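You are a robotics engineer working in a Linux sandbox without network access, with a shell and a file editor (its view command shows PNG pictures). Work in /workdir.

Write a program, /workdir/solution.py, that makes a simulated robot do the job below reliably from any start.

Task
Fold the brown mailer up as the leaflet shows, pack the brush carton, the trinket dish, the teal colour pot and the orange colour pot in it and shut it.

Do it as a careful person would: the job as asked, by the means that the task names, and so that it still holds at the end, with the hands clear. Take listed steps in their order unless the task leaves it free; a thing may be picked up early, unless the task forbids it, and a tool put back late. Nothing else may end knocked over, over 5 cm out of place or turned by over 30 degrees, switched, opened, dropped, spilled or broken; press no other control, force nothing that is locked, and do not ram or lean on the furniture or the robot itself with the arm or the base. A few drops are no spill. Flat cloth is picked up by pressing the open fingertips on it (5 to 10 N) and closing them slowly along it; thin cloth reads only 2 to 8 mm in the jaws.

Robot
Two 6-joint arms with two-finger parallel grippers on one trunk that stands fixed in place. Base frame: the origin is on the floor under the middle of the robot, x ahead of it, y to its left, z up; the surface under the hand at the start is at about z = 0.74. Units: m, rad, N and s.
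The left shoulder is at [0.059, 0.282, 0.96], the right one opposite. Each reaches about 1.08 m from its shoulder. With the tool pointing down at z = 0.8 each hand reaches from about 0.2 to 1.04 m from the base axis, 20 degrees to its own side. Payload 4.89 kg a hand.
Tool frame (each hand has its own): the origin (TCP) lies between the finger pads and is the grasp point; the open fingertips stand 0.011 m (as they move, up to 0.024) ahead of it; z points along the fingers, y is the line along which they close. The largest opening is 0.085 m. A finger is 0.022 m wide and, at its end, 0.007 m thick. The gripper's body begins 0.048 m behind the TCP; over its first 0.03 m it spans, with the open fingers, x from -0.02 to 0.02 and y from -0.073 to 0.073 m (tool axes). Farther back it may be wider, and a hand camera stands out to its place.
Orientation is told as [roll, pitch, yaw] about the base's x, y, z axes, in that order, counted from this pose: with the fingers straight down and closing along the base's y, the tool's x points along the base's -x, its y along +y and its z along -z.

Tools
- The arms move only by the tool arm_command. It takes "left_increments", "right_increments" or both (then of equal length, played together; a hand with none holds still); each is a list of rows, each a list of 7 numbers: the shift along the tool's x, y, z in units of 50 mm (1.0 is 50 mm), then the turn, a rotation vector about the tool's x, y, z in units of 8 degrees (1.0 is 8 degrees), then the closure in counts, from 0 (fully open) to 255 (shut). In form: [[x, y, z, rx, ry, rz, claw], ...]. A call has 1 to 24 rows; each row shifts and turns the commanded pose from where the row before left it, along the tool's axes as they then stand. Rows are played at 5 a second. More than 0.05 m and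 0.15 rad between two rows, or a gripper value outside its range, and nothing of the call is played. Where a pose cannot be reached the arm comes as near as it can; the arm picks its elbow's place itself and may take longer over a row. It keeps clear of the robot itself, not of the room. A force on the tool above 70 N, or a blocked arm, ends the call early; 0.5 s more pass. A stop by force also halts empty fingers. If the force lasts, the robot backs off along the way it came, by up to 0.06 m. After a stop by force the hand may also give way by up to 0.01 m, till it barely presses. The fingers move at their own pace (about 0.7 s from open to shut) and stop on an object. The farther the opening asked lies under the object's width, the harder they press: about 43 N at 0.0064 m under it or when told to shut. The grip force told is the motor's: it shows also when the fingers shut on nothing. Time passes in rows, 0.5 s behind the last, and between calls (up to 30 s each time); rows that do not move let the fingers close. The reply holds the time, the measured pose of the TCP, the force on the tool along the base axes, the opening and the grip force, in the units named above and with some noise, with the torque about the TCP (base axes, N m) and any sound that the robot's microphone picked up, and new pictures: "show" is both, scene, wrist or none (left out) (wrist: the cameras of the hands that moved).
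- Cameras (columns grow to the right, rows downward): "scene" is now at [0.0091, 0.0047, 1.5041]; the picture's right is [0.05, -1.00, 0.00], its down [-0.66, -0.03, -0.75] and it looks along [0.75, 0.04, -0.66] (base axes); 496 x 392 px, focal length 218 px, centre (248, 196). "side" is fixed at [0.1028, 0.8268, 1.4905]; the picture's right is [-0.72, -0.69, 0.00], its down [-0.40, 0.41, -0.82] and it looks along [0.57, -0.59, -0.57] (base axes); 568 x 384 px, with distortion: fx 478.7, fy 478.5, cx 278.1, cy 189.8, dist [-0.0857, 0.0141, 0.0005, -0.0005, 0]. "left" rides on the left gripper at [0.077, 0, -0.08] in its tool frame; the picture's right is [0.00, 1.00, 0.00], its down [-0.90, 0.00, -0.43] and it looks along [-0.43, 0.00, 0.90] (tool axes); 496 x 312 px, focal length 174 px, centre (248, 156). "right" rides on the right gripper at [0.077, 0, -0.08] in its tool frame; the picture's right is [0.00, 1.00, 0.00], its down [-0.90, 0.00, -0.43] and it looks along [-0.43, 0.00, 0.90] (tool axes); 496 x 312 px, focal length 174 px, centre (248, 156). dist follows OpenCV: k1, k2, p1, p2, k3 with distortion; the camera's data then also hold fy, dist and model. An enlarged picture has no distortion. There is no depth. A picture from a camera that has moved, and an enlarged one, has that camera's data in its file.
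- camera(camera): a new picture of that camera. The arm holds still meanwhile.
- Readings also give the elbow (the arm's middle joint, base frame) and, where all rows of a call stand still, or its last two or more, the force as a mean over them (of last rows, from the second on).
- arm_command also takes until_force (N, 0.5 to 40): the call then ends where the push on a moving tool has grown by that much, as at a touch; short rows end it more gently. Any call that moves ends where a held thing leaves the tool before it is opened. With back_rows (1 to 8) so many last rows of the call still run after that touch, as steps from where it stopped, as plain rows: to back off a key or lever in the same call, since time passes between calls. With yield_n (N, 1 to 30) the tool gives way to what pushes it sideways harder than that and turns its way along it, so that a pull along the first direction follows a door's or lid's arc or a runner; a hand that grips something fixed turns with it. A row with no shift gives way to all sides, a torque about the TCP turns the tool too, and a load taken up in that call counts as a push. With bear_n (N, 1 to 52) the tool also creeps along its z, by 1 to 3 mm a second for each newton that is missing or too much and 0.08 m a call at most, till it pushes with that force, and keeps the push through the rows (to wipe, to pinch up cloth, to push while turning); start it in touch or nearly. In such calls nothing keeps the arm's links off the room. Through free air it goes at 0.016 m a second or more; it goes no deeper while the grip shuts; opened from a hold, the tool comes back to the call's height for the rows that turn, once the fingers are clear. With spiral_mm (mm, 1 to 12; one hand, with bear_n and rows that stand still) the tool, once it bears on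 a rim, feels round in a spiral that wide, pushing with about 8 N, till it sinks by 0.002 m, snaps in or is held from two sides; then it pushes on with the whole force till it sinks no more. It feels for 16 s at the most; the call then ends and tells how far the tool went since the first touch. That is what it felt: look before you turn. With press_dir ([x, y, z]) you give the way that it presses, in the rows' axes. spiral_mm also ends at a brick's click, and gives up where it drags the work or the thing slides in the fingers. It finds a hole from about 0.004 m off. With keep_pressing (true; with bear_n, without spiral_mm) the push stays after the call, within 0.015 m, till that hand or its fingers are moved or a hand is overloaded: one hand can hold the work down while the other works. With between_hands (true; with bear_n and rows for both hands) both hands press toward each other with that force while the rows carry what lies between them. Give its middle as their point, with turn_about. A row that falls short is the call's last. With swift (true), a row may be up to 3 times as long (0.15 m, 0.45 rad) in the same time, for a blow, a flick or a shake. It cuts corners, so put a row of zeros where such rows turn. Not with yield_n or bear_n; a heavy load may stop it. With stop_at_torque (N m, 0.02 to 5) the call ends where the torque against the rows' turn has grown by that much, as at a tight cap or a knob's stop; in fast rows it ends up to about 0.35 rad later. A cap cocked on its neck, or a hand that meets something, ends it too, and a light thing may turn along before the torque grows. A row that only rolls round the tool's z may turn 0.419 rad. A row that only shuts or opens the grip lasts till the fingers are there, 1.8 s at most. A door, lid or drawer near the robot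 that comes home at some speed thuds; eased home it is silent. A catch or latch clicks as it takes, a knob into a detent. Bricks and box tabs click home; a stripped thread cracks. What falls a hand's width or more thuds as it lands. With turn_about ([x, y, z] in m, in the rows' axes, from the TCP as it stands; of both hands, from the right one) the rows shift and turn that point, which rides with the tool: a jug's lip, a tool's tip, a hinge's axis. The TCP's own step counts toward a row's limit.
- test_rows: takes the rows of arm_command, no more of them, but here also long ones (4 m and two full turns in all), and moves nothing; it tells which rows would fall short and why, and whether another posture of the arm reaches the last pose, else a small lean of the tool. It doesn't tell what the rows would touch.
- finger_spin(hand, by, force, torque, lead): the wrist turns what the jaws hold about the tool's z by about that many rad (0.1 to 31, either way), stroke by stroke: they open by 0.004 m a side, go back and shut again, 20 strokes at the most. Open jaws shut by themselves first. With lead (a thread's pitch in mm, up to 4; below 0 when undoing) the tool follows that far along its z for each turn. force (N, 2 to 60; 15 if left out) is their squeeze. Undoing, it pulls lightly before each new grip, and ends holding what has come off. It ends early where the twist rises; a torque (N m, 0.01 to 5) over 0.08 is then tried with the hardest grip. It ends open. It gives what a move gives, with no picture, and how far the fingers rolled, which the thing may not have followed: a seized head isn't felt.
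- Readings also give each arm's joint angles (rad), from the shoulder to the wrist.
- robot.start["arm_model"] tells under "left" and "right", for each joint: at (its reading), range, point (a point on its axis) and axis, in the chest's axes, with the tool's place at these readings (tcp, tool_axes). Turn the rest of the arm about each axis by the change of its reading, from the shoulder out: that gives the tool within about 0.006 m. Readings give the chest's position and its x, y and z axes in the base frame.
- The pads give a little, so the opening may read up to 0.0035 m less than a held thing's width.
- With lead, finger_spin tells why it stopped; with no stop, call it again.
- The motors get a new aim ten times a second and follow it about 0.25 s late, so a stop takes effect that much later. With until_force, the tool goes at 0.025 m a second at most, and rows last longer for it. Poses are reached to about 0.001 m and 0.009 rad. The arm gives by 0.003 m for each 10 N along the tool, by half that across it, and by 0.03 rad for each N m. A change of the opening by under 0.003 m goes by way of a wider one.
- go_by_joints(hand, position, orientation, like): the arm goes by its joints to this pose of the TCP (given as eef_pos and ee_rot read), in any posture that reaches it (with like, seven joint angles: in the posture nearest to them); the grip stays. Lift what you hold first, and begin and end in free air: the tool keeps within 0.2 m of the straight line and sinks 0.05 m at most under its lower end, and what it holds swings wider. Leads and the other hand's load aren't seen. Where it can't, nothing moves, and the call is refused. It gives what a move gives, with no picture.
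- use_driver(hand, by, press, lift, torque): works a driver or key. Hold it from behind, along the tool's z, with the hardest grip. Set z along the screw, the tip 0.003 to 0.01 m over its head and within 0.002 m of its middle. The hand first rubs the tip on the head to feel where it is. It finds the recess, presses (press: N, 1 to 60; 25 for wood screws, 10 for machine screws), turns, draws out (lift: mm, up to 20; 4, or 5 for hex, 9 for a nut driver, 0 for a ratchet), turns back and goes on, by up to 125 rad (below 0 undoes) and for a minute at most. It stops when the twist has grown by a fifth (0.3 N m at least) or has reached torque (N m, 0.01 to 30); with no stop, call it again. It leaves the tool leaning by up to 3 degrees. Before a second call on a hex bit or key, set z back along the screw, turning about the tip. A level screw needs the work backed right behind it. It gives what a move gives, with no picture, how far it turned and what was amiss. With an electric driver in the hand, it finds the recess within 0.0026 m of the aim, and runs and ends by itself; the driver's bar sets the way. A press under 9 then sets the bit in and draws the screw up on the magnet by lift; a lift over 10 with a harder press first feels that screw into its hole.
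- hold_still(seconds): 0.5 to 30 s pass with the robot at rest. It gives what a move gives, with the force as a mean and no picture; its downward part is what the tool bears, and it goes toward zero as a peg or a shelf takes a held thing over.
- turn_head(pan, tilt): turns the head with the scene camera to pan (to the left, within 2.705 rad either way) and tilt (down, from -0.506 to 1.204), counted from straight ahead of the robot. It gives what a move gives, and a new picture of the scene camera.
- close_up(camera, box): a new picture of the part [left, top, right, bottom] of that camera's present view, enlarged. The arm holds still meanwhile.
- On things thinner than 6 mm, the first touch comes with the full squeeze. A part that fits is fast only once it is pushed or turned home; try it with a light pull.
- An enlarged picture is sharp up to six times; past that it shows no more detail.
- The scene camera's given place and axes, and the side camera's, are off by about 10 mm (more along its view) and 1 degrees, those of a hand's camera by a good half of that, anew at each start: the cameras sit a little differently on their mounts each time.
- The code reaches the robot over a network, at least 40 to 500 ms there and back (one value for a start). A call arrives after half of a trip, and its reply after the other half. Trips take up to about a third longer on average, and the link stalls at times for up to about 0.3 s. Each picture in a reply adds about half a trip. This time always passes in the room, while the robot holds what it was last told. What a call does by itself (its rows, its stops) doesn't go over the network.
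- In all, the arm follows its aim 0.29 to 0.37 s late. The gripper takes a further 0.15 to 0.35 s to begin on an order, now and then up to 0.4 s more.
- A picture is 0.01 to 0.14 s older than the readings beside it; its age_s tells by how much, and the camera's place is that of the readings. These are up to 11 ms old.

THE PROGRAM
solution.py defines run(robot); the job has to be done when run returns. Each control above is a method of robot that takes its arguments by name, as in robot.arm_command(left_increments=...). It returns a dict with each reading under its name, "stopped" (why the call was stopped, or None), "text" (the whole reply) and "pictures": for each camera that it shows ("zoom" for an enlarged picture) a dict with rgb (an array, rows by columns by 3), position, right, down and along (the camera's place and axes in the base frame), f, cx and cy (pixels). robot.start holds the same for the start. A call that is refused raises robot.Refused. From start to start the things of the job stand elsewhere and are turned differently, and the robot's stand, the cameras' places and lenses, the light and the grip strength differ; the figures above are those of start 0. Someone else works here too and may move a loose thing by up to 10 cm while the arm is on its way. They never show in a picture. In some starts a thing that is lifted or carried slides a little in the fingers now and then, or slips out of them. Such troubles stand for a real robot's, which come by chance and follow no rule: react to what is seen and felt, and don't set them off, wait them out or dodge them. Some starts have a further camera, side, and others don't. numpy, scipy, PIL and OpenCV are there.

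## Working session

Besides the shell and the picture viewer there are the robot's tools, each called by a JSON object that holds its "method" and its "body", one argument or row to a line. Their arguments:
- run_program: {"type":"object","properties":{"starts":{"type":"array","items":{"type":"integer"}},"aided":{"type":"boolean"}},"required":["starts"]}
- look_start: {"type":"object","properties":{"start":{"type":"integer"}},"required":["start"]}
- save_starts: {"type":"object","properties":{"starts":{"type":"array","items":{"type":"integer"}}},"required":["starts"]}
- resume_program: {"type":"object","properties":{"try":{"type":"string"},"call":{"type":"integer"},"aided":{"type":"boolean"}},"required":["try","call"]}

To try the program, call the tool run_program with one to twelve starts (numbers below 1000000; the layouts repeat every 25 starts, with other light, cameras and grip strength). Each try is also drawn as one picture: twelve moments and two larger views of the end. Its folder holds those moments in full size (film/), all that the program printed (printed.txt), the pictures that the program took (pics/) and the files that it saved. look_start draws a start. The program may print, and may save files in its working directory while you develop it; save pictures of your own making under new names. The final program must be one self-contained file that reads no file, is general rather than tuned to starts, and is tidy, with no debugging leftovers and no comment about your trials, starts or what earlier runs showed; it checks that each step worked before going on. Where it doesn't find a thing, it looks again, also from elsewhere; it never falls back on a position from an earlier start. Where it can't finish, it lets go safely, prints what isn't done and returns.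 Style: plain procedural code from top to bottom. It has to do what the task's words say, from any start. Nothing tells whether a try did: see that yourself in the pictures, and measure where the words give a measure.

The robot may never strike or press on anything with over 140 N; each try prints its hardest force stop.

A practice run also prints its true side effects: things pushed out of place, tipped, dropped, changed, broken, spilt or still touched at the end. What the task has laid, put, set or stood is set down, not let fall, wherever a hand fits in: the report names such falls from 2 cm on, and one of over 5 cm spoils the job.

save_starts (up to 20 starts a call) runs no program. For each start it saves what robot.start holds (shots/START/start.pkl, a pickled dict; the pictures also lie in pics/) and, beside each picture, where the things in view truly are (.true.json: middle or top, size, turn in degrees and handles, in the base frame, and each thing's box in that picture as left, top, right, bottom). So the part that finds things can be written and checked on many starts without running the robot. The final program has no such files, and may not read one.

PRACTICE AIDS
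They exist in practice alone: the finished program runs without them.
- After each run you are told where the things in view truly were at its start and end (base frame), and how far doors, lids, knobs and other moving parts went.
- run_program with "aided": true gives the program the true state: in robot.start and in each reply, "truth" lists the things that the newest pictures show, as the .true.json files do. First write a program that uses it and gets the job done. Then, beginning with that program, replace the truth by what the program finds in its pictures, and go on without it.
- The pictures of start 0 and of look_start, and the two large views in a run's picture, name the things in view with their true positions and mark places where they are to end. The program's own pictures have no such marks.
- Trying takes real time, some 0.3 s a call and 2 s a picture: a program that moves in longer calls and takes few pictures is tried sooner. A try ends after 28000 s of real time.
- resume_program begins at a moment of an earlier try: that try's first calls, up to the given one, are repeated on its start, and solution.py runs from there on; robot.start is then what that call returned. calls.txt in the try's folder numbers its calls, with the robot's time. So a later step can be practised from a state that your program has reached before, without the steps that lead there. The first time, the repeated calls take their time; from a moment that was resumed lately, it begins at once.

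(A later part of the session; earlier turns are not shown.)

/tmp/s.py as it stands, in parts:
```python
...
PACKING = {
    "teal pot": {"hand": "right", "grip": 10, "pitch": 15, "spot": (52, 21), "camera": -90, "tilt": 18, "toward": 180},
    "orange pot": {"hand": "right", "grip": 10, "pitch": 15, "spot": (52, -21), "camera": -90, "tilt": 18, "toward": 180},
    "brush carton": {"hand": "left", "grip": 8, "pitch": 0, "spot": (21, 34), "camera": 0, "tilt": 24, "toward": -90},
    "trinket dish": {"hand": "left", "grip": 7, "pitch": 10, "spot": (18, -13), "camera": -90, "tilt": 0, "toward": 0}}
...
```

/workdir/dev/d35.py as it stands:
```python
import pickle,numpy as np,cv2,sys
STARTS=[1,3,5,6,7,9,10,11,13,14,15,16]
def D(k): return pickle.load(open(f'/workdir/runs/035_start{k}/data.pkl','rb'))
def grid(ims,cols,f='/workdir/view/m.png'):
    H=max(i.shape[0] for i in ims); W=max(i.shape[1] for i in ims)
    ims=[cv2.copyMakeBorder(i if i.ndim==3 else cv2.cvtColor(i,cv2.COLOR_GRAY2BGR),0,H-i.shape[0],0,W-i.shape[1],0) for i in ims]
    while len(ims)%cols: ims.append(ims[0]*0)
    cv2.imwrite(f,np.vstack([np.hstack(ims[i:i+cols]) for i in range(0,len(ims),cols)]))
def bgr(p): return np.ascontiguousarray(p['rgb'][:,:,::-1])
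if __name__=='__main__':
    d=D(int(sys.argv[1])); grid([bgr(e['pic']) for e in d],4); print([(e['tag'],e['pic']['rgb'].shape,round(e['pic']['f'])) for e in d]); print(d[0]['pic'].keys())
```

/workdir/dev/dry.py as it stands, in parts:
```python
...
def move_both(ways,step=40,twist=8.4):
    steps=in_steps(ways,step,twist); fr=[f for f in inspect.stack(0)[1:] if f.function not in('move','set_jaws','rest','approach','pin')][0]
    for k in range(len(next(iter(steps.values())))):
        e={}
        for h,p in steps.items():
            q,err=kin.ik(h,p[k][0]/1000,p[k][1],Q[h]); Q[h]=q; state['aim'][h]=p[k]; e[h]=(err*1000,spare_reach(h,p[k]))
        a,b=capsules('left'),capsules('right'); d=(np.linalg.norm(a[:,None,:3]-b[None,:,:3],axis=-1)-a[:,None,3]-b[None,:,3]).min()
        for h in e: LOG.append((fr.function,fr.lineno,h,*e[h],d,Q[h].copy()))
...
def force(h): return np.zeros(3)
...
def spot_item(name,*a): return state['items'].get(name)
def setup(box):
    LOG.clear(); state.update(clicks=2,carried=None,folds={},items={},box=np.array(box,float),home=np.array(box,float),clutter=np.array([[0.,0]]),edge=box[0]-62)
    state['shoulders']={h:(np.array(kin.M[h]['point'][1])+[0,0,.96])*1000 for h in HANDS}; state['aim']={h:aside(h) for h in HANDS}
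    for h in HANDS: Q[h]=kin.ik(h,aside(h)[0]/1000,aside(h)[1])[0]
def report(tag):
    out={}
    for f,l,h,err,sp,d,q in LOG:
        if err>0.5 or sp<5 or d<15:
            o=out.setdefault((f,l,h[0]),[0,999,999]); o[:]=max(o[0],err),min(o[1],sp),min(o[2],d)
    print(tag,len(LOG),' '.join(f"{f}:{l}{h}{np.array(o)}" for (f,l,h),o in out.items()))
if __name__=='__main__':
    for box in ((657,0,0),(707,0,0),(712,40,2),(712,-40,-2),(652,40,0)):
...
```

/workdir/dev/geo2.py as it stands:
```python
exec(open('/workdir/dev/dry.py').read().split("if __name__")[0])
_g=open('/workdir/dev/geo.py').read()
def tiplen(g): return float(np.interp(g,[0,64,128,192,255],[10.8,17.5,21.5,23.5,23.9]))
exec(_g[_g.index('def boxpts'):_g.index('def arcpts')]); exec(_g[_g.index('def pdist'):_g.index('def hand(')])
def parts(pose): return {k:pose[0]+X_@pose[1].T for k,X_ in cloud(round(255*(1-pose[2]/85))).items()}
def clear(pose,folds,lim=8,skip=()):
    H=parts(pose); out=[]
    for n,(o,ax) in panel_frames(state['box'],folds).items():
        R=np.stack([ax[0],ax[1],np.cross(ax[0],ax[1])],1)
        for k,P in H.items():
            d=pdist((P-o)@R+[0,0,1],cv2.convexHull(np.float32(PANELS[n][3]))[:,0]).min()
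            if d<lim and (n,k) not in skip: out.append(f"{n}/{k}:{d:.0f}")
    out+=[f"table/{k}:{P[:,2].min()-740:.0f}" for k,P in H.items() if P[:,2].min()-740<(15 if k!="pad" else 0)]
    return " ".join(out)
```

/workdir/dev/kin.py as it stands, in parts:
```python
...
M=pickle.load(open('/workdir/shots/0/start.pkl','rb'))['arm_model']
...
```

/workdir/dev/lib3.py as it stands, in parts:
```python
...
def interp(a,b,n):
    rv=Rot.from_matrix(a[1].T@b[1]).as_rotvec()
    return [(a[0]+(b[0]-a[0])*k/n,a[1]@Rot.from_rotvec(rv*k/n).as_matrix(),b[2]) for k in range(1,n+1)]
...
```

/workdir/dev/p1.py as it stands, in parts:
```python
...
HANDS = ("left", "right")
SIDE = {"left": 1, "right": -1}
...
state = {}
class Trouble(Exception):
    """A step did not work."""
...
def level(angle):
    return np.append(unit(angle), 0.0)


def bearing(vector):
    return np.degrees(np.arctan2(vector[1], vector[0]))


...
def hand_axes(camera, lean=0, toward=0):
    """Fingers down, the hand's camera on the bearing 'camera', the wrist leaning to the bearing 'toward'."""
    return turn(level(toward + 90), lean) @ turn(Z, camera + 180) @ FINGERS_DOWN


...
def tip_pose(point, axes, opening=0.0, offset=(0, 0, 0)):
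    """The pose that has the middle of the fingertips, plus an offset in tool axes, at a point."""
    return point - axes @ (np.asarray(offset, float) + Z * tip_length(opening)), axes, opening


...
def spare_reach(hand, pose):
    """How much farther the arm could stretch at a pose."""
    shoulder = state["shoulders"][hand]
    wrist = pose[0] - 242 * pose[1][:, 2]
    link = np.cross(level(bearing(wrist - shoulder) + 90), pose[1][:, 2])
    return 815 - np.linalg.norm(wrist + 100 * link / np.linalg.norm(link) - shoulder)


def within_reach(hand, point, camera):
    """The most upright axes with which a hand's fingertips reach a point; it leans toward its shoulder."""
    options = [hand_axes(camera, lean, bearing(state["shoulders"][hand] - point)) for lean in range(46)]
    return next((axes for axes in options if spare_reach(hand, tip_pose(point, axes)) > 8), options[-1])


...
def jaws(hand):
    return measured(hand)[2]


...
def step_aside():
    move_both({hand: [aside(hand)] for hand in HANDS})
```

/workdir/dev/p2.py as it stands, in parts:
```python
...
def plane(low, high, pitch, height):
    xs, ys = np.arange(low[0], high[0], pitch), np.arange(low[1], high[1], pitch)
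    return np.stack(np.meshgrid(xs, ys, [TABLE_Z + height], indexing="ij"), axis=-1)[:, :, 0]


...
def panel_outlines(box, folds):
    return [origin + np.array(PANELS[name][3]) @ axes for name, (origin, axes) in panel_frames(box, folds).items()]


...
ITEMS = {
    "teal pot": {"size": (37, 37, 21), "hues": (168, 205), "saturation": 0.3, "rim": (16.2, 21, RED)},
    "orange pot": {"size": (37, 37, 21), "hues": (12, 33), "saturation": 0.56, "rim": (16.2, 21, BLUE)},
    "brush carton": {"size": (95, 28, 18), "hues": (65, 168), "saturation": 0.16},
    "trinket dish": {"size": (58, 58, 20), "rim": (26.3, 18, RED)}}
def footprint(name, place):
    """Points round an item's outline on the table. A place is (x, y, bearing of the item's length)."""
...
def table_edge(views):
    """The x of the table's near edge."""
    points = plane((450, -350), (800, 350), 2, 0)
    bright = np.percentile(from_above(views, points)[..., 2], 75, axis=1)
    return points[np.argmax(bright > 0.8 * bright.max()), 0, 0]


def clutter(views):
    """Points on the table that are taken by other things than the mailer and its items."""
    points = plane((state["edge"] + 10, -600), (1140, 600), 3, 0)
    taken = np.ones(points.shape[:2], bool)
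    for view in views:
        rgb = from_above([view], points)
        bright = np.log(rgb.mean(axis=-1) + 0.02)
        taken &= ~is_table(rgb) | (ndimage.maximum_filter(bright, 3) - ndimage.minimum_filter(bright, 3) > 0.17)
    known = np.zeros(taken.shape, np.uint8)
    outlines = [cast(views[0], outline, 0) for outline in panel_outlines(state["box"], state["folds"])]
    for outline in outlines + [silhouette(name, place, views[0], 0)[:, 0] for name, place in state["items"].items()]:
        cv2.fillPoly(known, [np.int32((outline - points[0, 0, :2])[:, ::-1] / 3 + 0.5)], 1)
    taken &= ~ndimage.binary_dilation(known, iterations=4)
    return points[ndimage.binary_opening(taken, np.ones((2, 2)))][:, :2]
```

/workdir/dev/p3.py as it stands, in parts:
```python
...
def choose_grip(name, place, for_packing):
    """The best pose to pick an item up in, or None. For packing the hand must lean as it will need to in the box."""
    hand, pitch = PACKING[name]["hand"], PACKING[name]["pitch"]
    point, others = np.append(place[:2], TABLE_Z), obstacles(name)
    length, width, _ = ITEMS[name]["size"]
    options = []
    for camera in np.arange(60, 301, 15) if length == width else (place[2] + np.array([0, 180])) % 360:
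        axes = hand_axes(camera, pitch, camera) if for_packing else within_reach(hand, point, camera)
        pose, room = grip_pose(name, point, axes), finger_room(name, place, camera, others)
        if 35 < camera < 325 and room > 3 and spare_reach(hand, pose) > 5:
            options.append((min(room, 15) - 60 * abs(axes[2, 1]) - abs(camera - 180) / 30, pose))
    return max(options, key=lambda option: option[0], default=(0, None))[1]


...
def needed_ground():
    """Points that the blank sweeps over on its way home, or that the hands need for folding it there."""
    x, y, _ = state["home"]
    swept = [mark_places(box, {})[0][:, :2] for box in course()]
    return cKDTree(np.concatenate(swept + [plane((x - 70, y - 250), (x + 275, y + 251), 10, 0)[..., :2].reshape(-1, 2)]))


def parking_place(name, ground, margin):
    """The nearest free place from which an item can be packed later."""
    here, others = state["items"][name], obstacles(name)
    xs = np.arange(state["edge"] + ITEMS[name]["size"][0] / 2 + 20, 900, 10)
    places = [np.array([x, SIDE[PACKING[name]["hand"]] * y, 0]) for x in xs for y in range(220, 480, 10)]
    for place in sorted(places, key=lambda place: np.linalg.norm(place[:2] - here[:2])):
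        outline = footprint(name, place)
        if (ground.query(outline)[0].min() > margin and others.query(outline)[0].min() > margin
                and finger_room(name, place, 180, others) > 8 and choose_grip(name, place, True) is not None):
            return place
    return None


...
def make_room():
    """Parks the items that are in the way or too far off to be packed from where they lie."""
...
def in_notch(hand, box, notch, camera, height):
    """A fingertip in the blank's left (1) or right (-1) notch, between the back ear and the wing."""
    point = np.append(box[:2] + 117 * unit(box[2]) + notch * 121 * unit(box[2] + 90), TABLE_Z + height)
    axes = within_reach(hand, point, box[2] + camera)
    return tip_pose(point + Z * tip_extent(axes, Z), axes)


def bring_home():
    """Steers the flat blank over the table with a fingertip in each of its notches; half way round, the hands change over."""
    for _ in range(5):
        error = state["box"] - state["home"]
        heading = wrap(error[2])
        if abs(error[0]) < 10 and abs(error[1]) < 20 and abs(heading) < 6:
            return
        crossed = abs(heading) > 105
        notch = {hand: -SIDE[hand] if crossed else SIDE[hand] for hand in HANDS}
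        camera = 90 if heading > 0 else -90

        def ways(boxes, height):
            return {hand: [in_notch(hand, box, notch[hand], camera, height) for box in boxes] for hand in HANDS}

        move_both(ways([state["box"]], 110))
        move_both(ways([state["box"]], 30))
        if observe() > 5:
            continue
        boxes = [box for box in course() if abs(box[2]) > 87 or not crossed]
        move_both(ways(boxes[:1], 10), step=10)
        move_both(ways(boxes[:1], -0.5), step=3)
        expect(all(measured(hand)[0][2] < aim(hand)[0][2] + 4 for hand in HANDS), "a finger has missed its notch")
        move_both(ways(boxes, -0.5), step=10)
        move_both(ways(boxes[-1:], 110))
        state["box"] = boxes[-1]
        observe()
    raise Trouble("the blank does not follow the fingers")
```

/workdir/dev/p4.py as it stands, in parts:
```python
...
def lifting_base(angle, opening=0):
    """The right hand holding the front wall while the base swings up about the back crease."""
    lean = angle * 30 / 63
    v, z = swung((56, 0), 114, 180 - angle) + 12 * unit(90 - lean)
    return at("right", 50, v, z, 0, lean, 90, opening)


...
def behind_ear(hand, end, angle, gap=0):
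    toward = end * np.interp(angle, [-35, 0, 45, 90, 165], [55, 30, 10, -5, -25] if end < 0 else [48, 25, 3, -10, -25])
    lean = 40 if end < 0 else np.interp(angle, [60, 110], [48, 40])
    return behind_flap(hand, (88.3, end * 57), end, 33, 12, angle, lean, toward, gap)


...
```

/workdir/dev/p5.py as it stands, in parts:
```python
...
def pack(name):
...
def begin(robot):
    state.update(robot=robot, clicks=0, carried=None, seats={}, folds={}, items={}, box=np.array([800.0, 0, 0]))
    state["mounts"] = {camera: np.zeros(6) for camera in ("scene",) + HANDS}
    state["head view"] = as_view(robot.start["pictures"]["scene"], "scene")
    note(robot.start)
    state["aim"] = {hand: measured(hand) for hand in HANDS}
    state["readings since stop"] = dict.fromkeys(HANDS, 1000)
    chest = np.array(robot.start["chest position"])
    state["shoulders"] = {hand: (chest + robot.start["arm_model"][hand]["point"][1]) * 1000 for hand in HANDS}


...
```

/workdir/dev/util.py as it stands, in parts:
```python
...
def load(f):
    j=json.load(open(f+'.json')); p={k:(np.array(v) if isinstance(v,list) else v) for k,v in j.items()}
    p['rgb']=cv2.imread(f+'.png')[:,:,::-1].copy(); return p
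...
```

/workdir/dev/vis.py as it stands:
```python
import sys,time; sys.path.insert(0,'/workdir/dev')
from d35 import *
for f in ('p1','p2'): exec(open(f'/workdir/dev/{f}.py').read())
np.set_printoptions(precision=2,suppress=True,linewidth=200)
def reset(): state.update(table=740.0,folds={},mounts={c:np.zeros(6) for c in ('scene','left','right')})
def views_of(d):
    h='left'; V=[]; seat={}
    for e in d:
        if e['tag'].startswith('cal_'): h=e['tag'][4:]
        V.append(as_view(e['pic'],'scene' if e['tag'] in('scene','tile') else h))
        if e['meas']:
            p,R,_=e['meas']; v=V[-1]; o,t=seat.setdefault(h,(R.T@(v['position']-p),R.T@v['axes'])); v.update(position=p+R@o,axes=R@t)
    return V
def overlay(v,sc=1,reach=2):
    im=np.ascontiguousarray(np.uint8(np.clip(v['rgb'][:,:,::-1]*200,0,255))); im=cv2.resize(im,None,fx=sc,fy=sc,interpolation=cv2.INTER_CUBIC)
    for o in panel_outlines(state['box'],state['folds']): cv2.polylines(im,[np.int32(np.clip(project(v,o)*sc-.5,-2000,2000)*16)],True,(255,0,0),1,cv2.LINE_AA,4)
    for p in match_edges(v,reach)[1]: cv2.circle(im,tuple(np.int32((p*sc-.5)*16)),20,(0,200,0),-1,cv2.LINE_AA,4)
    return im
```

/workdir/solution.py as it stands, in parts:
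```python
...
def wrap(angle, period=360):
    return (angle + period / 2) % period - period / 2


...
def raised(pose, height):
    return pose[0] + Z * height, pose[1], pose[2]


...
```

```bash
cd /workdir; python - <<'E'
s=open('dev/p4.py').read()
s=s.replace("[55, 30, 10, -5, -25] if end < 0 else [48, 25, 3, -10, -25])","[55, 30, 10, -5, -25] if end < 0 else [38, 25, 3, -10, -25])")
s=s.replace("np.interp(angle, [60, 110], [48, 40])","np.interp(angle, [-30, 0, 60, 110], [41, 48, 48, 40])")
open('dev/p4.py','w').write(s)
E
cat > dev/t16.py <<'E'
exec(open('/workdir/dev/geo2.py').read())
setup((712,40,0)); h='right'
for lean,tow in ((0,0),(20,180),(40,180),(15,0),(30,0),(30,-90),(45,-90),(45,-50),(30,90),(50,-140)):
  s=f"{lean},{tow}:"
  for y in (-400,-200,0,150):
    for z in (740,850):
      q=Q[h]; last=None
      for x in range(550,1200,4):
        p=tip_pose(np.array([x,y,z]),hand_axes(180,lean,tow)); q,e=kin.ik(h,p[0]/1000,p[1],q)
        if e<3e-4: last=spare_reach(h,p)
        elif last is not None: break
      s+=f" {last:.0f}"
  print(s)
E
python dev/t16.py
```

```text
0,0: -31 -32 -3 -1 30 31 55 54
20,180: -32 -31 -1 -4 29 29 55 54
40,180: -34 -34 -2 -3 31 31 57 57
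15,0: -32 -31 -0 -1 29 31 55 55
30,0: -34 -33 -2 -2 31 30 54 55
30,-90: -53 -51 -24 -21 9 9 31 32
45,-90: -60 -59 -29 -29 -1 2 22 22
45,-50: -52 -51 -23 -26 7 6 30 30
30,90: -10 -11 18 19 50 51 78 77
50,-140: -51 -52 -20 -20 9 10 34 33
```

```bash
cd /workdir; python - <<'E'
import sys; sys.path.insert(0,'dev')
import kin,numpy as np
for h in ('left','right'):
    m=kin.M[h]; print(np.round(m['point'],4).tolist()); print(np.round(m['axis'],2).tolist(), m['at'], m['tcp'])
E
```

```text
[[0.06, 0.42, 0.0], [0.0595, 0.282, 0.0], [0.0595, 0.282, 0.0], [0.2306, 0.4124, 0.3893], [0.6109, 0.411, 0.2942], [0.6104, 0.284, 0.2942], [0.7104, 0.2836, 0.1942]]
[[0.0, 0.0, -1.0], [0.0, 1.0, 0.0], [0.0, 0.0, 0.0], [0.0, 1.0, 0.0], [-0.0, -1.0, 0.0], [1.0, -0.0, 0.0], [-0.0, 0.0, 1.0]] [0.00367, 0.41312, 0.0, 1.40272, 1.81584, 1.57045, 0.00367] [0.7104, 0.2835, 0.0522]
[[0.06, -0.42, 0.0], [0.0449, -0.2828, 0.0], [0.0449, -0.2828, 0.0], [0.1787, -0.3999, 0.4077], [0.5633, -0.3575, 0.3451], [0.5494, -0.2313, 0.3451], [0.6488, -0.2203, 0.2451]]
[[0.0, 0.0, 1.0], [-0.11, 0.99, 0.0], [0.0, 0.0, 0.0], [-0.11, 0.99, 0.0], [0.11, -0.99, 0.0], [-0.99, -0.11, 0.0], [0.0, 0.0, -1.0]] [0.10978, 0.28658, 0.0, 1.44443, 1.73102, 1.5708, 0.10978] [0.6488, -0.2203, 0.1031]
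```

```bash
cd /workdir; python - <<'E'
s=open('dev/p1.py').read()
a=s.index('    shoulder = state["shoulders"][hand]\n'); b=s.index('def within_reach')
s=s[:a]+'''    wrist = pose[0] - 242 * pose[1][:, 2] - state["shoulders"][hand]
    elbow_axis = level(bearing(wrist) + 90 + SIDE[hand] * np.degrees(np.arcsin(136 / np.hypot(*wrist[:2]))))
    link = np.cross(elbow_axis, pose[1][:, 2])
    return 814 - np.linalg.norm(np.cross(elbow_axis, wrist + 100 * link / np.linalg.norm(link)))


'''+s[b:]
s=s.replace("tip_pose(point, axes)) > 8)","tip_pose(point, axes)) > 12)")
open('dev/p1.py','w').write(s)
for f in ('dev/p5.py','dev/dry.py'):
    s=open(f).read().replace('["point"][1]','["point"][0]').replace("['point'][1]","['point'][0]"); open(f,'w').write(s)
E
python dev/t16.py; python dev/dry.py
```

```text
0,0: 1 -1 -2 0 -0 0 -0 -1
20,180: -1 0 0 -3 -2 -2 -1 -2
40,180: -2 -3 -1 -2 -0 -1 -0 -1
15,0: -1 -1 1 0 -2 0 -1 -1
30,0: -2 -2 -1 -1 0 -1 -3 -2
30,-90: -2 -1 -2 1 -0 0 -2 -1
45,-90: -2 -2 1 0 -1 1 -3 -2
45,-50: 1 1 0 -3 -1 -2 -1 -2
30,90: 1 0 -1 -1 -2 -2 -1 -3
50,-140: -0 -2 1 1 -1 -0 -1 -3
(657, 0, 0) 1750 
(707, 0, 0) 1741 
(712, 40, 2) 1746 crease_back_wall:83r[24. -5. 94.]
(712, -40, -2) 1744 
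(652, 40, 0) 1752 
min spare with ok ik 51.95018798673357
```

```bash
cd /workdir; sed -i 's|lean = angle \* 30 / 63|lean = angle * 0.44|' dev/p4.py; cat > dev/t17.py <<'E'
exec(open('/workdir/dev/vis.py').read())
C=pickle.load(open('/workdir/dev/cal35.pkl','rb')); L={}
for k in STARTS:
    reset(); d=D(k); V=views_of(d); state['box'],state['mounts']=C[k]; state['edge']=table_edge(V[1:4])
    state['items']={n:spot_item(n,V[1:4],(580,-560),(1090,560)) for n in ITEMS}
    L[k]=(state['box'],state['edge'],state['items'],clutter(V[1:4]))
pickle.dump(L,open('/workdir/dev/lay35.pkl','wb'))
E
python dev/t17.py; cat > dev/t18.py <<'E'
exec(open('/workdir/dev/dry.py').read().split("if __name__")[0])
import time
from d35 import grid
L=pickle.load(open('/workdir/dev/lay35.pkl','rb')); ims=[]
def survey(n): step_aside()
def expect(c,m):
    if not c and ('free' in m or 'cannot' in m): raise Trouble(m)
for k,(box,edge,items,cl) in L.items():
    setup(box); state.update(edge=edge,items=dict(items)); clutter=lambda v:cl
    im=np.full((300,520,3),255,np.uint8); px=lambda p:np.int32(np.stack([260-np.array(p)[...,1]*.45,300-(np.array(p)[...,0]-500)*.45],-1))
    cv2.line(im,(0,int(300-(edge-500)*.45)),(520,int(300-(edge-500)*.45)),(0,0,0))
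    for p in px(cl): cv2.circle(im,tuple(p),1,(90,90,90))
    t0=time.time()
    try: make_room()
    except Trouble as t: print(t)
    for p in px(needed_ground().data): cv2.circle(im,tuple(p),0,(180,220,255))
    for o in panel_outlines(box,{}): cv2.polylines(im,[px(o)],True,(0,90,180))
    for n in items:
        cv2.polylines(im,[cv2.convexHull(px(footprint(n,items[n])))],True,(0,0,255)); cv2.fillPoly(im,[cv2.convexHull(px(footprint(n,state['items'][n])))],(0,160,0)); cv2.line(im,tuple(px(items[n][:2])),tuple(px(state['items'][n][:2])),0)
    bring_home()
    for n in PACKING: pack(n)
    report(f"{k} {state['home']}"); cv2.putText(im,str(k),(3,14),0,0.5,(0,0,0),1); ims.append(im)
grid(ims,3)
E
python dev/t18.py
```

```text
1 [656.   0.   0.] 482 
there is no free place for the trinket dish
3 [708. -40.   0.] 606 pick:110l[  0.   0. 595.] bring_home:228l[  0.  45. -87.] bring_home:228r[  0.  38. -87.]
5 [658.   0.   0.] 670 bring_home:228l[  0.  37. -84.] bring_home:228r[  0.  87. -84.]
there is no free place for the trinket dishTraceback (most recent call last):
  File "/workdir/dev/t18.py", line 21, in <module>
    for n in PACKING: pack(n)
                      ~~~~^^^
  File "<string>", line 35, in pack
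  File "<string>", line 108, in pick
  File "/workdir/dev/t18.py", line 7, in expect
    if not c and ('free' in m or 'cannot' in m): raise Trouble(m)
                                                 ^^^^^^^^^^^^^^^^
Trouble: the trinket dish cannot be gripped where it is
```

View /workdir/view/m.png

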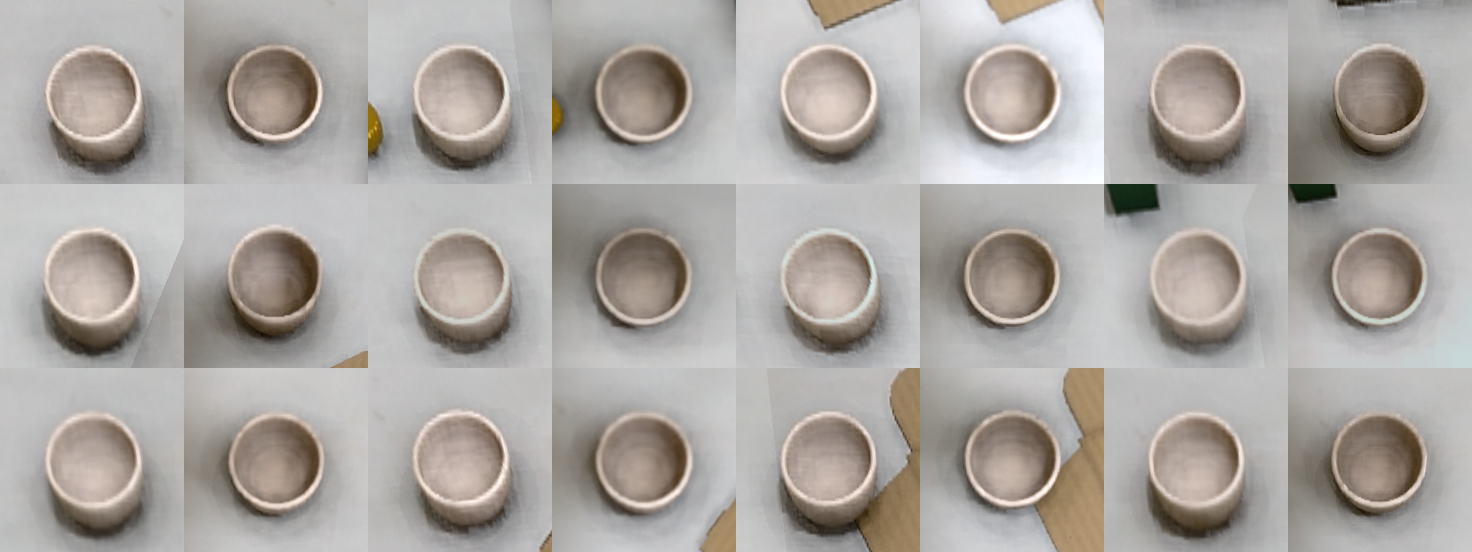

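```bash
cd /workdir; python - <<'E'
s=open('dev/t18.py').read()
s=s.replace("    for n in PACKING: pack(n)\n","    try:\n        for n in PACKING: pack(n)\n    except Trouble as t: print(t)\n")
open('dev/t18.py','w').write(s)
E
python dev/t18.py
```

```text
1 [656.   0.   0.] 482 
there is no free place for the trinket dish
3 [708. -40.   0.] 606 pick:110l[  0.   0. 595.] bring_home:228l[  0.  45. -87.] bring_home:228r[  0.  38. -87.]
5 [658.   0.   0.] 670 bring_home:228l[  0.  37. -84.] bring_home:228r[  0.  87. -84.]
there is no free place for the trinket dish
the trinket dish cannot be gripped where it is
6 [708. -40.   0.] 447 bring_home:236l[  0. 188.  12.] bring_home:236r[ 0. 15. 12.]
there is no free place for the trinket dish
7 [708. -30.   0.] 624 bring_home:228l[  0.  44. -86.] bring_home:228r[  0.  37. -86.]
9 [658.   0.   0.] 522 
the table cannot be cleared
the brush carton cannot be gripped where it is
10 [708. -10.   0.] 324 
11 [706. -30.   0.] 657 pick:110l[  0.   0. 686.] bring_home:228l[  0.  15. -82.] bring_home:228r[  0.  45. -82.] bring_home:229l[ 0. 13. 10.] bring_home:229r[  0. 220.  10.] bring_home:233l[ 0. 14. 13.] bring_home:233r[  0. 231.  13.] bring_home:234l[ 0. 14. 13.] bring_home:234r[  0. 232.  13.] bring_home:236l[ 0. 14. 13.] bring_home:236r[  0. 233.  13.]
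13 [658.   0.   0.] 701 bring_home:228l[  0.  87. -84.] bring_home:228r[  0.  37. -84.]
14 [658.  30.   0.] 619 
15 [658. -40.   0.] 469 
16 [658. -40.   0.] 517 
```

View /workdir/view/m.png

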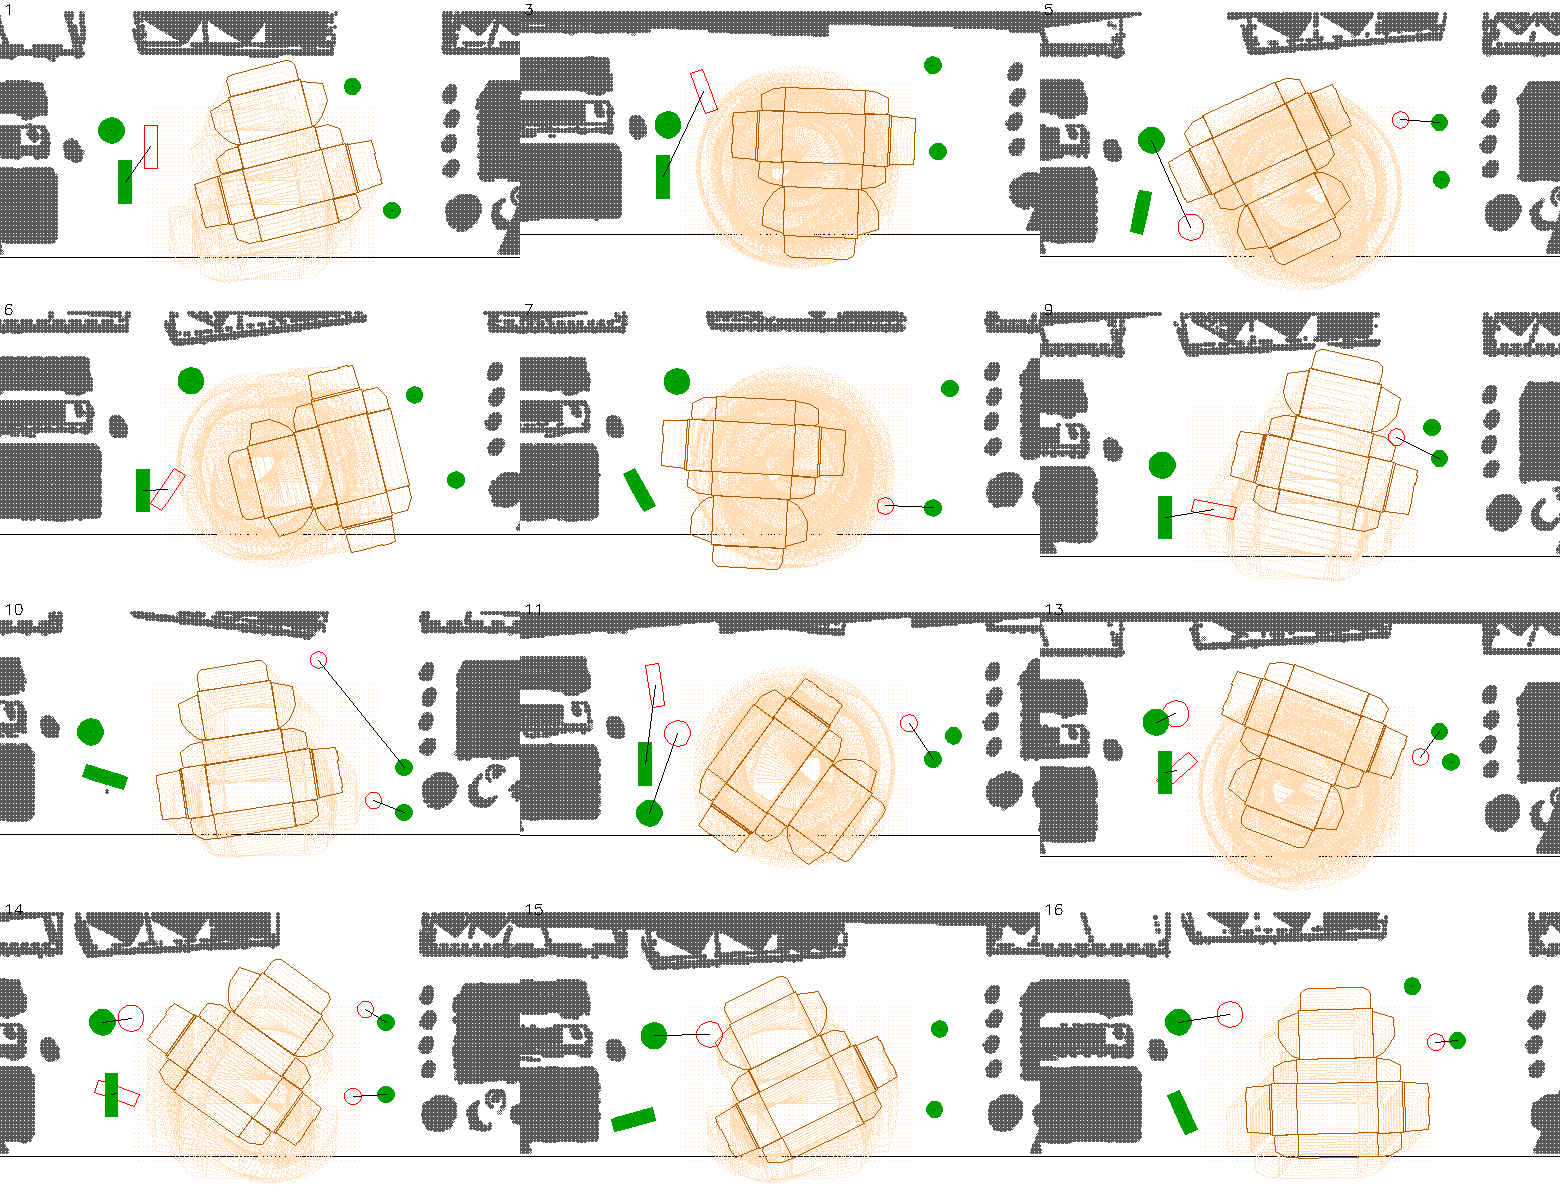

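```bash
cd /workdir; python - <<'E'
s=open('dev/p3.py').read()
s=s.replace('''    return cKDTree(np.concatenate(swept + [plane((x - 70, y - 250), (x + 275, y + 251), 10, 0)[..., :2].reshape(-1, 2)]))''',
'''    worked = [plane((x - 70, y - side), (x + depth, y + side + 1), 10, 0)[..., :2].reshape(-1, 2) for side, depth in ((250, 31), (200, 171))]
    return cKDTree(np.concatenate(swept + worked))''')
s=s.replace('''xs = np.arange(state["edge"] + ITEMS[name]["size"][0] / 2 + 20, 900, 10)''','''xs = np.arange(state["edge"] + ITEMS[name]["size"][0] / 2 + 20, 980, 10)''').replace("range(220, 480, 10)","range(180, 480, 10)")
s=s.replace('''choose_grip(name, place, True) is not None):
            return place''','''choose_grip(name, place + (12, 0, 0), True) is not None):
            return place''')
s=s.replace('''        def ways(boxes, height):
            return {hand: [in_notch(hand, box, notch[hand], camera, height) for box in boxes] for hand in HANDS}

        move_both(ways([state["box"]], 110))
''','''        def ways(boxes, height, outward=0):
            return {hand: [in_notch(hand, box + Y * SIDE[hand] * outward, notch[hand], camera, height) for box in boxes] for hand in HANDS}

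        move_both(ways([state["box"]], 130, 120))
        move_both(ways([state["box"]], 90))
''').replace('''        move_both(ways(boxes[-1:], 110))
''','''        move_both(ways(boxes[-1:], 90))
        move_both(ways(boxes[-1:], 130, 120))
''')
open('dev/p3.py','w').write(s)
s=open('dev/p2.py').read()
s=s.replace("ndimage.binary_opening(taken, np.ones((2, 2)))","ndimage.binary_opening(taken, np.ones((3, 3)))")
open('dev/p2.py','w').write(s)
E
python dev/t17.py; python dev/t18.py | cut -c1-200
```

```text
1 [656.   0.   0.] 442 
3 [708. -40.   0.] 653 pick:110l[  0.   0. 595.]
5 [658.   0.   0.] 646 
6 [708. -40.   0.] 597 pick:110l[  0.   1. 590.] bring_home:238l[  0. 188.  12.] bring_home:238r[ 0. 15. 12.]
7 [708. -30.   0.] 661 
9 [658.   0.   0.] 532 
10 [708.  30.   0.] 514 
11 [706. -30.   0.] 617 pick:110l[  0.   0. 686.] bring_home:230l[ 0. 13. 11.] bring_home:230r[  0. 219.  11.] bring_home:231l[ 0. 13. 12.] bring_home:231r[  0. 225.  12.] bring_home:235l[ 0. 14. 13.]
13 [658.   0.   0.] 642 
14 [658.  30.   0.] 515 
15 [658. -40.   0.] 478 
16 [658. -40.   0.] 421 
```

```bash
cd /workdir; python - <<'E'
s=open('dev/p3.py').read()
s=s.replace("within_reach(hand, point, camera)\n        pose, room","within_reach(hand, point + Z * 125, camera)\n        pose, room")
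s=s.replace("room > 3 and spare_reach(hand, pose) > 5:","room > 3 and spare_reach(hand, raised(pose, 110)) > 6:")
open('dev/p3.py','w').write(s)
E
cat > dev/debug.py <<'E'


# ================= DEV ONLY
import pickle,sys,traceback
np.set_printoptions(precision=1,suppress=True,linewidth=200)
DBG={"calls":0,"truth":[],"t":0,"n":0}
def log(*a):
    with open("log.txt","a") as f: print(*a,file=f)
class Proxy:
    def __init__(s,r): s.r=r; s.start=r.start; s.Refused=r.Refused
    def __getattr__(s,n):
        def f(**k):
            DBG["calls"]+=1; r=getattr(s.r,n)(**k)
            if r.get("truth") and n=="close_up": DBG["truth"]=r["truth"]
            DBG["t"]=r.get("time_s",DBG["t"])
            odd=[l[:150] for l in r["text"].split("\n") if n=="arm_command" and any(w in l for w in ("reach","clear","short","heard","block"))]
            if odd or r.get("stopped"):
                fr=[x for x in traceback.extract_stack() if x.name not in("f","move","move_both","set_jaws")][-1]
                log(f"   !! #{DBG['calls']} {fr.name}:{fr.lineno}",(r.get("stopped") or "")[:110],*odd)
            return r
        return f
def short(n): return "".join(w[0] for w in n.split()) if n!="lid" else n
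def true_box():
    T={t["name"]:t for t in DBG["truth"]}
    if "brown mailer" not in T: return None,{}
    m=T["brown mailer"]; A=[(0,0)]; B=[m["centre"][:2]]
    for k,p in {"front wall":(0,-56),"back wall":(0,56),"left outer wall":(-90.8,0),"right outer wall":(90.8,0)}.items():
        if "brown mailer "+k in T: A.append(p); B.append(T["brown mailer "+k]["pivot"][:2])
    A=np.array(A)@[1,1j]; B=np.array(B)@[1000,1000j]; z=((B-B.mean())*np.conj(A-A.mean())).sum()+4000*np.exp(1j*np.radians(m["yaw"])); z/=abs(z); c=B.mean()-z*A.mean()
    return np.array([c.real,c.imag,np.degrees(np.angle(z))+90]),{k[13:].replace("lid wing","wing"):t["now"] for k,t in T.items() if k.startswith("brown mailer ") and "now" in t}
_fit=fit_mailer
def fit_mailer(*a,**k): DBG["share"]=_fit(*a,**k); return DBG["share"]
_views=mailer_views
def mailer_views():
    V=_views(); DBG["views"]=V; return V
_observe=observe
def observe(expected=None):
    import copy; before=copy.deepcopy({k:state[k] for k in("box","folds","mounts")})
    try: return _observe(expected)
    finally:
        b,a=true_box(); DBG["n"]+=1; fr=[x for x in traceback.extract_stack() if x.name not in("observe",)][-1]
        s=f"  o{DBG['n']} #{DBG['calls']} {fr.name[:12]} s{DBG['share']:.2f} {state['box']}"
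        if b is not None: s+=f" e{wrap(state['box']-b)}"
        s+="".join(f" {short(n)}={state['folds'][n]:.0f}"+(f"/{a[n]:.0f}" if n in a else "") for n in expected or {})
        s+="".join(f" ({short(n)} {v:.0f})" for n,v in a.items() if n not in(expected or {}) and abs(v-state['folds'].get(n,0))>4)
        log(s); pickle.dump((before,expected,[{**v,"rgb":np.uint8(np.clip(v["rgb"]*160,0,255))} for v in DBG["views"]],b,a),open(f"obs{DBG['n']:02d}.pkl","wb"))
_expect=expect
def expect(c,m):
    if not c: log(f"   XX #{DBG['calls']}",m,[round(jaws(h),1) for h in HANDS],force("left"),force("right"))
    _expect(c,m)
def logged(step,k):
    def f(*a):
        log(f"{k} {step.__name__}{a or ''} #{DBG['calls']} t{DBG['t']:.0f}")
        pickle.dump(({k:v for k,v in state.items() if k!="robot"},DBG["calls"],DBG["n"]),open(f"state{k:02d}.pkl","wb"))
        if k>=STOP: raise SystemExit
        return step(*a)
    f.__name__=step.__name__; return f
_run=run; _begin=begin
def run(robot):
    global begin,JOB
    JOB=[(logged(s[0],k),*s[1:]) for k,s in enumerate(JOB)]
    if RESUME:
        def begin(r):
            s,DBG["calls"],DBG["n"]=pickle.load(open(f"/workdir/runs/{RESUME[0]}/state{RESUME[1]:02d}.pkl","rb")); state.update(s,robot=r)
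        JOB=JOB[RESUME[1]:]
    try: _run(Proxy(robot))
    except SystemExit: pass
    except Trouble as t: print("TROUBLE",t)
    log("end",DBG["t"])
E
cat > dev/build.sh <<'E'
#!/bin/bash
# usage: build.sh [STOP] [RESUME_DIR STEP]
cd /workdir; cat dev/p[0-9]*.py dev/debug.py > solution.py; echo "STOP=${1:-99}" >> solution.py
if [ -n "$2" ]; then echo "RESUME=('$2',$3)" >> solution.py; grep "^$3 " runs/$2/log.txt; else echo "RESUME=None" >> solution.py; fi
E
chmod +x dev/build.sh; dev/build.sh
```

```text
(no output)
```

{"method": "run_program", "body": {
  "starts": [0,11],
  "aided": true
}}

```text
start 0: the program ran to its end; ended at 180 s after 128 calls; force stops 0; side effects: none; picture: runs/038_start0/film.png
truly, at the start (base frame, m): brown mailer middle [0.752, 0.048, 0.741], turned -94.0 degrees; brush carton middle [0.725, 0.344, 0.749], turned -128.0 degrees; brown mailer inside top [0.756, 0.048, 0.742], turned -94.0 degrees; trinket dish middle [0.946, 0.316, 0.75], turned -110.0 degrees; colour pot middle [0.817, -0.344, 0.75], turned -179.0 degrees; colour pot middle [0.821, -0.221, 0.75], turned -159.0 degrees; brown mailer left inner wall middle [0.764, 0.224, 0.741], turned to 0.0 degrees (shut 90.0, open 0.0); brown mailer left wall top middle [0.762, 0.195, 0.741], turned to 0.0 degrees (shut 90.0, open 0.0); brown mailer left front ear middle [0.679, 0.167, 0.741], turned to -0.0 degrees (shut 90.0, open 0.0); brown mailer left outer wall middle [0.76, 0.166, 0.741], turned to -0.0 degrees (shut 90.0, open 0.0); brass thumb nut middle [0.83, 0.415, 0.746], turned -90.0 degrees; brown mailer left back ear middle [0.841, 0.155, 0.741], turned to 0.0 degrees (shut 90.0, open 0.0); letter d block middle [0.68, 0.505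, 0.76], turned 94.0 degrees; letter a block middle [0.74, 0.505, 0.76], turned -85.0 degrees; brown mailer right inner wall middle [0.739, -0.128, 0.741], turned to 0.0 degrees (shut 90.0, open 0.0); brown mailer right wall top middle [0.741, -0.099, 0.741], turned to 0.0 degrees (shut 90.0, open 0.0)
truly, at the end (base frame, m): brown mailer middle [0.65, -0.002, 0.765], turned -93.0 degrees; brush carton middle [0.725, 0.344, 0.749], turned -128.0 degrees; brown mailer inside top [0.654, -0.002, 0.764], turned -93.0 degrees; trinket dish middle [0.946, 0.316, 0.75], turned -110.0 degrees; colour pot middle [0.817, -0.344, 0.75], turned -179.0 degrees; colour pot middle [0.845, -0.25, 0.75], turned -159.0 degrees; brown mailer right inner wall middle [0.642, -0.178, 0.765], turned to -0.0 degrees (shut 90.0, open 0.0); brown mailer left front ear middle [0.608, 0.113, 0.814], turned to -10.3 degrees (shut 90.0, open 0.0); brown mailer right front ear middle [0.597, -0.112, 0.814], turned to -10.3 degrees (shut 90.0, open 0.0); brown mailer left inner wall middle [0.659, 0.174, 0.766], turned to -0.0 degrees (shut 90.0, open 0.0); brown mailer right wall top middle [0.643, -0.149, 0.765], turned to 0.0 degrees (shut 90.0, open 0.0); brown mailer left wall top middle [0.657, 0.146, 0.765], turned to -0.0 degrees (shut 90.0, open 0.0); brown mailer right outer wall middle [0.644, -0.119, 0.765], turned to 0.4 degrees (shut 90.0, open 0.0); brown mailer left outer wall middle [0.656, 0.116, 0.765], turned to 0.6 degrees (shut 90.0, open 0.0); brown mailer right back ear middle [0.721, -0.118, 0.741], turned to 0.1 degrees (shut 90.0, open 0.0); brown mailer left back ear middle [0.732, 0.108, 0.742], turned to 1.2 degrees (shut 90.0, open 0.0)
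truly, parts that move: brown mailer left inner wall turns from 90 (shut) to 0 (open) degrees: 0 at the start, 0 to 0 on the way, -0 at the end; brown mailer left wall top turns from 90 (shut) to 0 (open) degrees: 0 at the start, 0 to 0 on the way, -0 at the end; brown mailer left front ear turns from 90 (shut) to 0 (open) degrees: -0 at the start, -26.7 to 0.1 on the way, -10.3 at the end; brown mailer left outer wall turns from 90 (shut) to 0 (open) degrees: -0 at the start, -0 to 1 on the way, 0.6 at the end; brown mailer left back ear turns from 90 (shut) to 0 (open) degrees: 0 at the start, 0 to 1.2 on the way, 1.2 at the end; brown mailer right inner wall turns from 90 (shut) to 0 (open) degrees: 0 at the start, 0 to 0 on the way, -0 at the end; brown mailer right wall top turns from 90 (shut) to 0 (open) degrees: 0 at the start, 0 to 0 on the way, 0 at the end; brown mailer front wall turns from 90 (shut) to 0 (open) degrees: 0 at the start, 0 to 148.7 on the way, 81.1 at the end
TROUBLE the lid has not lifted off the table

start 11: the program ran to its end; ended at 122 s after 79 calls; force stops 0; side effects: none; picture: runs/038_start11/film.png
truly, at the start (base frame, m): brown mailer middle [0.8, 0.021, 0.741], turned 144.0 degrees; brush carton middle [0.977, 0.278, 0.749], turned -171.0 degrees; brown mailer inside top [0.797, 0.018, 0.742], turned 144.0 degrees; trinket dish middle [0.871, 0.229, 0.75], turned -143.0 degrees; colour pot middle [0.865, -0.387, 0.75], turned 134.0 degrees; colour pot middle [0.893, -0.287, 0.75], turned -119.0 degrees; brown mailer tuck flap middle [0.656, -0.176, 0.741], turned to -0.0 degrees (shut 90.0, open 0.0); brown mailer right lid wing middle [0.619, -0.053, 0.741], turned to 0.0 degrees (shut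 90.0, open 0.0); brown mailer lid middle [0.703, -0.112, 0.741], turned to -0.0 degrees (shut 90.0, open 0.0); letter a block middle [0.73, 0.605, 0.76], turned -94.0 degrees; brown mailer left lid wing middle [0.785, -0.174, 0.741], turned to 0.0 degrees (shut 90.0, open 0.0); letter h block middle [0.73, 0.555, 0.76], turned -87.0 degrees; letter e block middle [0.73, 0.505, 0.76], turned -93.0 degrees; brown mailer right back ear middle [0.661, 0.022, 0.741], turned to 0.0 degrees (shut 90.0, open 0.0)
truly, at the end (base frame, m): brown mailer middle [0.8, 0.005, 0.741], turned 169.0 degrees; brush carton middle [0.804, 0.3, 0.749], turned -180.0 degrees; brown mailer inside top [0.799, 0.001, 0.742], turned 169.0 degrees; trinket dish middle [0.871, 0.229, 0.75], turned -143.0 degrees; colour pot middle [0.865, -0.387, 0.75], turned 134.0 degrees; colour pot middle [0.893, -0.287, 0.75], turned -119.0 degrees; brown mailer right back ear middle [0.674, -0.054, 0.741], turned to 0.2 degrees (shut 90.0, open 0.0); brown mailer left back ear middle [0.896, -0.096, 0.741], turned to 0.0 degrees (shut 90.0, open 0.0); brown mailer right lid wing middle [0.668, -0.14, 0.741], turned to 0.0 degrees (shut 90.0, open 0.0); brown mailer left lid wing middle [0.87, -0.178, 0.741], turned to 0.1 degrees (shut 90.0, open 0.0); brown mailer left outer wall middle [0.916, -0.017, 0.741], turned to 0.0 degrees (shut 90.0, open 0.0); brown mailer right outer wall middle [0.684, 0.027, 0.741], turned to 0.0 degrees (shut 90.0, open 0.0); brown mailer left wall top middle [0.945, -0.022, 0.741], turned to 0.0 degrees (shut 90.0, open 0.0); brown mailer right wall top middle [0.655, 0.032, 0.741], turned to -0.0 degrees (shut 90.0, open 0.0); brown mailer back wall middle [0.785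, -0.077, 0.741], turned to -0.0 degrees (shut 90.0, open 0.0); brown mailer left inner wall middle [0.973, -0.028, 0.741], turned to 0.0 degrees (shut 90.0, open 0.0)
truly, parts that move: brown mailer tuck flap turns from 90 (shut) to 0 (open) degrees: -0 at the start, -0 to 0.3 on the way, 0.3 at the end; brown mailer right lid wing turns from 90 (shut) to 0 (open) degrees: 0 at the start, 0 to 0 on the way, 0 at the end; brown mailer lid turns from 90 (shut) to 0 (open) degrees: -0 at the start, -0 to -0 on the way, 0 at the end; brown mailer left lid wing turns from 90 (shut) to 0 (open) degrees: 0 at the start, 0 to 0.1 on the way, 0.1 at the end; brown mailer right back ear turns from 90 (shut) to 0 (open) degrees: 0 at the start, 0 to 0.2 on the way, 0.2 at the end; brown mailer back wall turns from 90 (shut) to 0 (open) degrees: -0 at the start, -0 to -0 on the way, -0 at the end; brown mailer right outer wall turns from 90 (shut) to 0 (open) degrees: -0 at the start, -0 to -0 on the way, 0 at the end; brown mailer right wall top turns from 90 (shut) to 0 (open) degrees: -0 at the start, -0 to -0 on the way, -0 at the end
TROUBLE a pose is out of reach
```

```bash
cd /workdir; cat runs/038_start0/log.txt runs/038_start11/log.txt
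```

```text
0 calibrate #0 t0
  o1 #33 calibrate s0.89 [751.7  47.9  -4.2] e[-0.3 -0.1 -0.2]
1 make_room #33 t53
  o2 #40 make_room s0.89 [751.7  48.   -4.2] e[-0.3  0.  -0.2]
  o3 #58 make_room s0.89 [751.8  48.1  -4.2] e[-0.2  0.1 -0.2]
2 bring_home #58 t78
  o4 #64 bring_home s0.79 [752.   48.   -4.2] e[ 0.5 -0.2 -0.1]
  o5 #72 bring_home s0.67 [677.9  11.5  -1.7] e[0.6 0.2 0. ]
  o6 #78 bring_home s0.70 [677.9  11.4  -1.7] e[ 0.7  0.  -0.1]
  o7 #86 bring_home s0.65 [663.6   4.1  -0.6] e[0.6 0.1 0.1]
3 raise_front_wall #86 t112
  o8 #91 approach s0.31 [663.2   4.1  -0.8] e[ 0.2  0.3 -0.1]
  o9 #103 raise_front_ s0.61 [664.5   3.9  -0.5] e[ 0.2 -0.1 -0.2] fw=79 lfe=-1/-10 rfe=-0/-10
4 crease_back_wall #103 t145
  o10 #107 approach s0.41 [664.5   4.   -0.5] e[ 0.4  0.3 -0.3] (fw 85) (rfe -10) (lfe -10)
  o11 #114 approach s0.41 [657.4  -0.4  -0.4] e[ 0.2  0.2 -0.1] (fw 90) (rfe -10)
  o12 #128 crease_back_ s0.36 [647.   -0.9  -2.9] e[-3.   0.7 -0.2] bw=-2 lid=2 (lfe -10) (rfe -10)
   XX #128 the lid has not lifted off the table [0.0, 0.0] [-1.1 -0.1  0.5] [-0.2  0.9  0.4]
end 178.7
0 calibrate #0 t0
  o1 #33 calibrate s0.50 [ 799.4   21.3 -126.2] e[-0.6  0.3 -0.2]
1 make_room #33 t59
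  o2 #40 make_room s0.43 [ 799.4   21.3 -126.2] e[-0.6  0.3 -0.2]
  o3 #58 make_room s0.60 [ 799.5   21.1 -126.1] e[-0.5  0.1 -0.1]
2 bring_home #58 t89
  o4 #64 bring_home s0.43 [ 799.5   21.3 -126.2] e[-0.2 -0.  -0.2]
  o5 #72 bring_home s0.40 [ 800.6    4.7 -100. ] e[ 0.6 -0.3  0.7]
  o6 #78 bring_home s0.42 [ 800.3    4.5 -100.8] e[ 0.2 -0.5  0. ]
   !! #79 bring_home:872  left hand out of reach, approached as far as the arm can: row 1 (row 1: the arm would meet the other arm; short by 0.005 m and 0.0 rad)
   XX #79 a pose is out of reach [0.1, 0.0] [ 0.2 -0.3 -0.1] [ 0.5 -1.   0.4]
end 122.1
```

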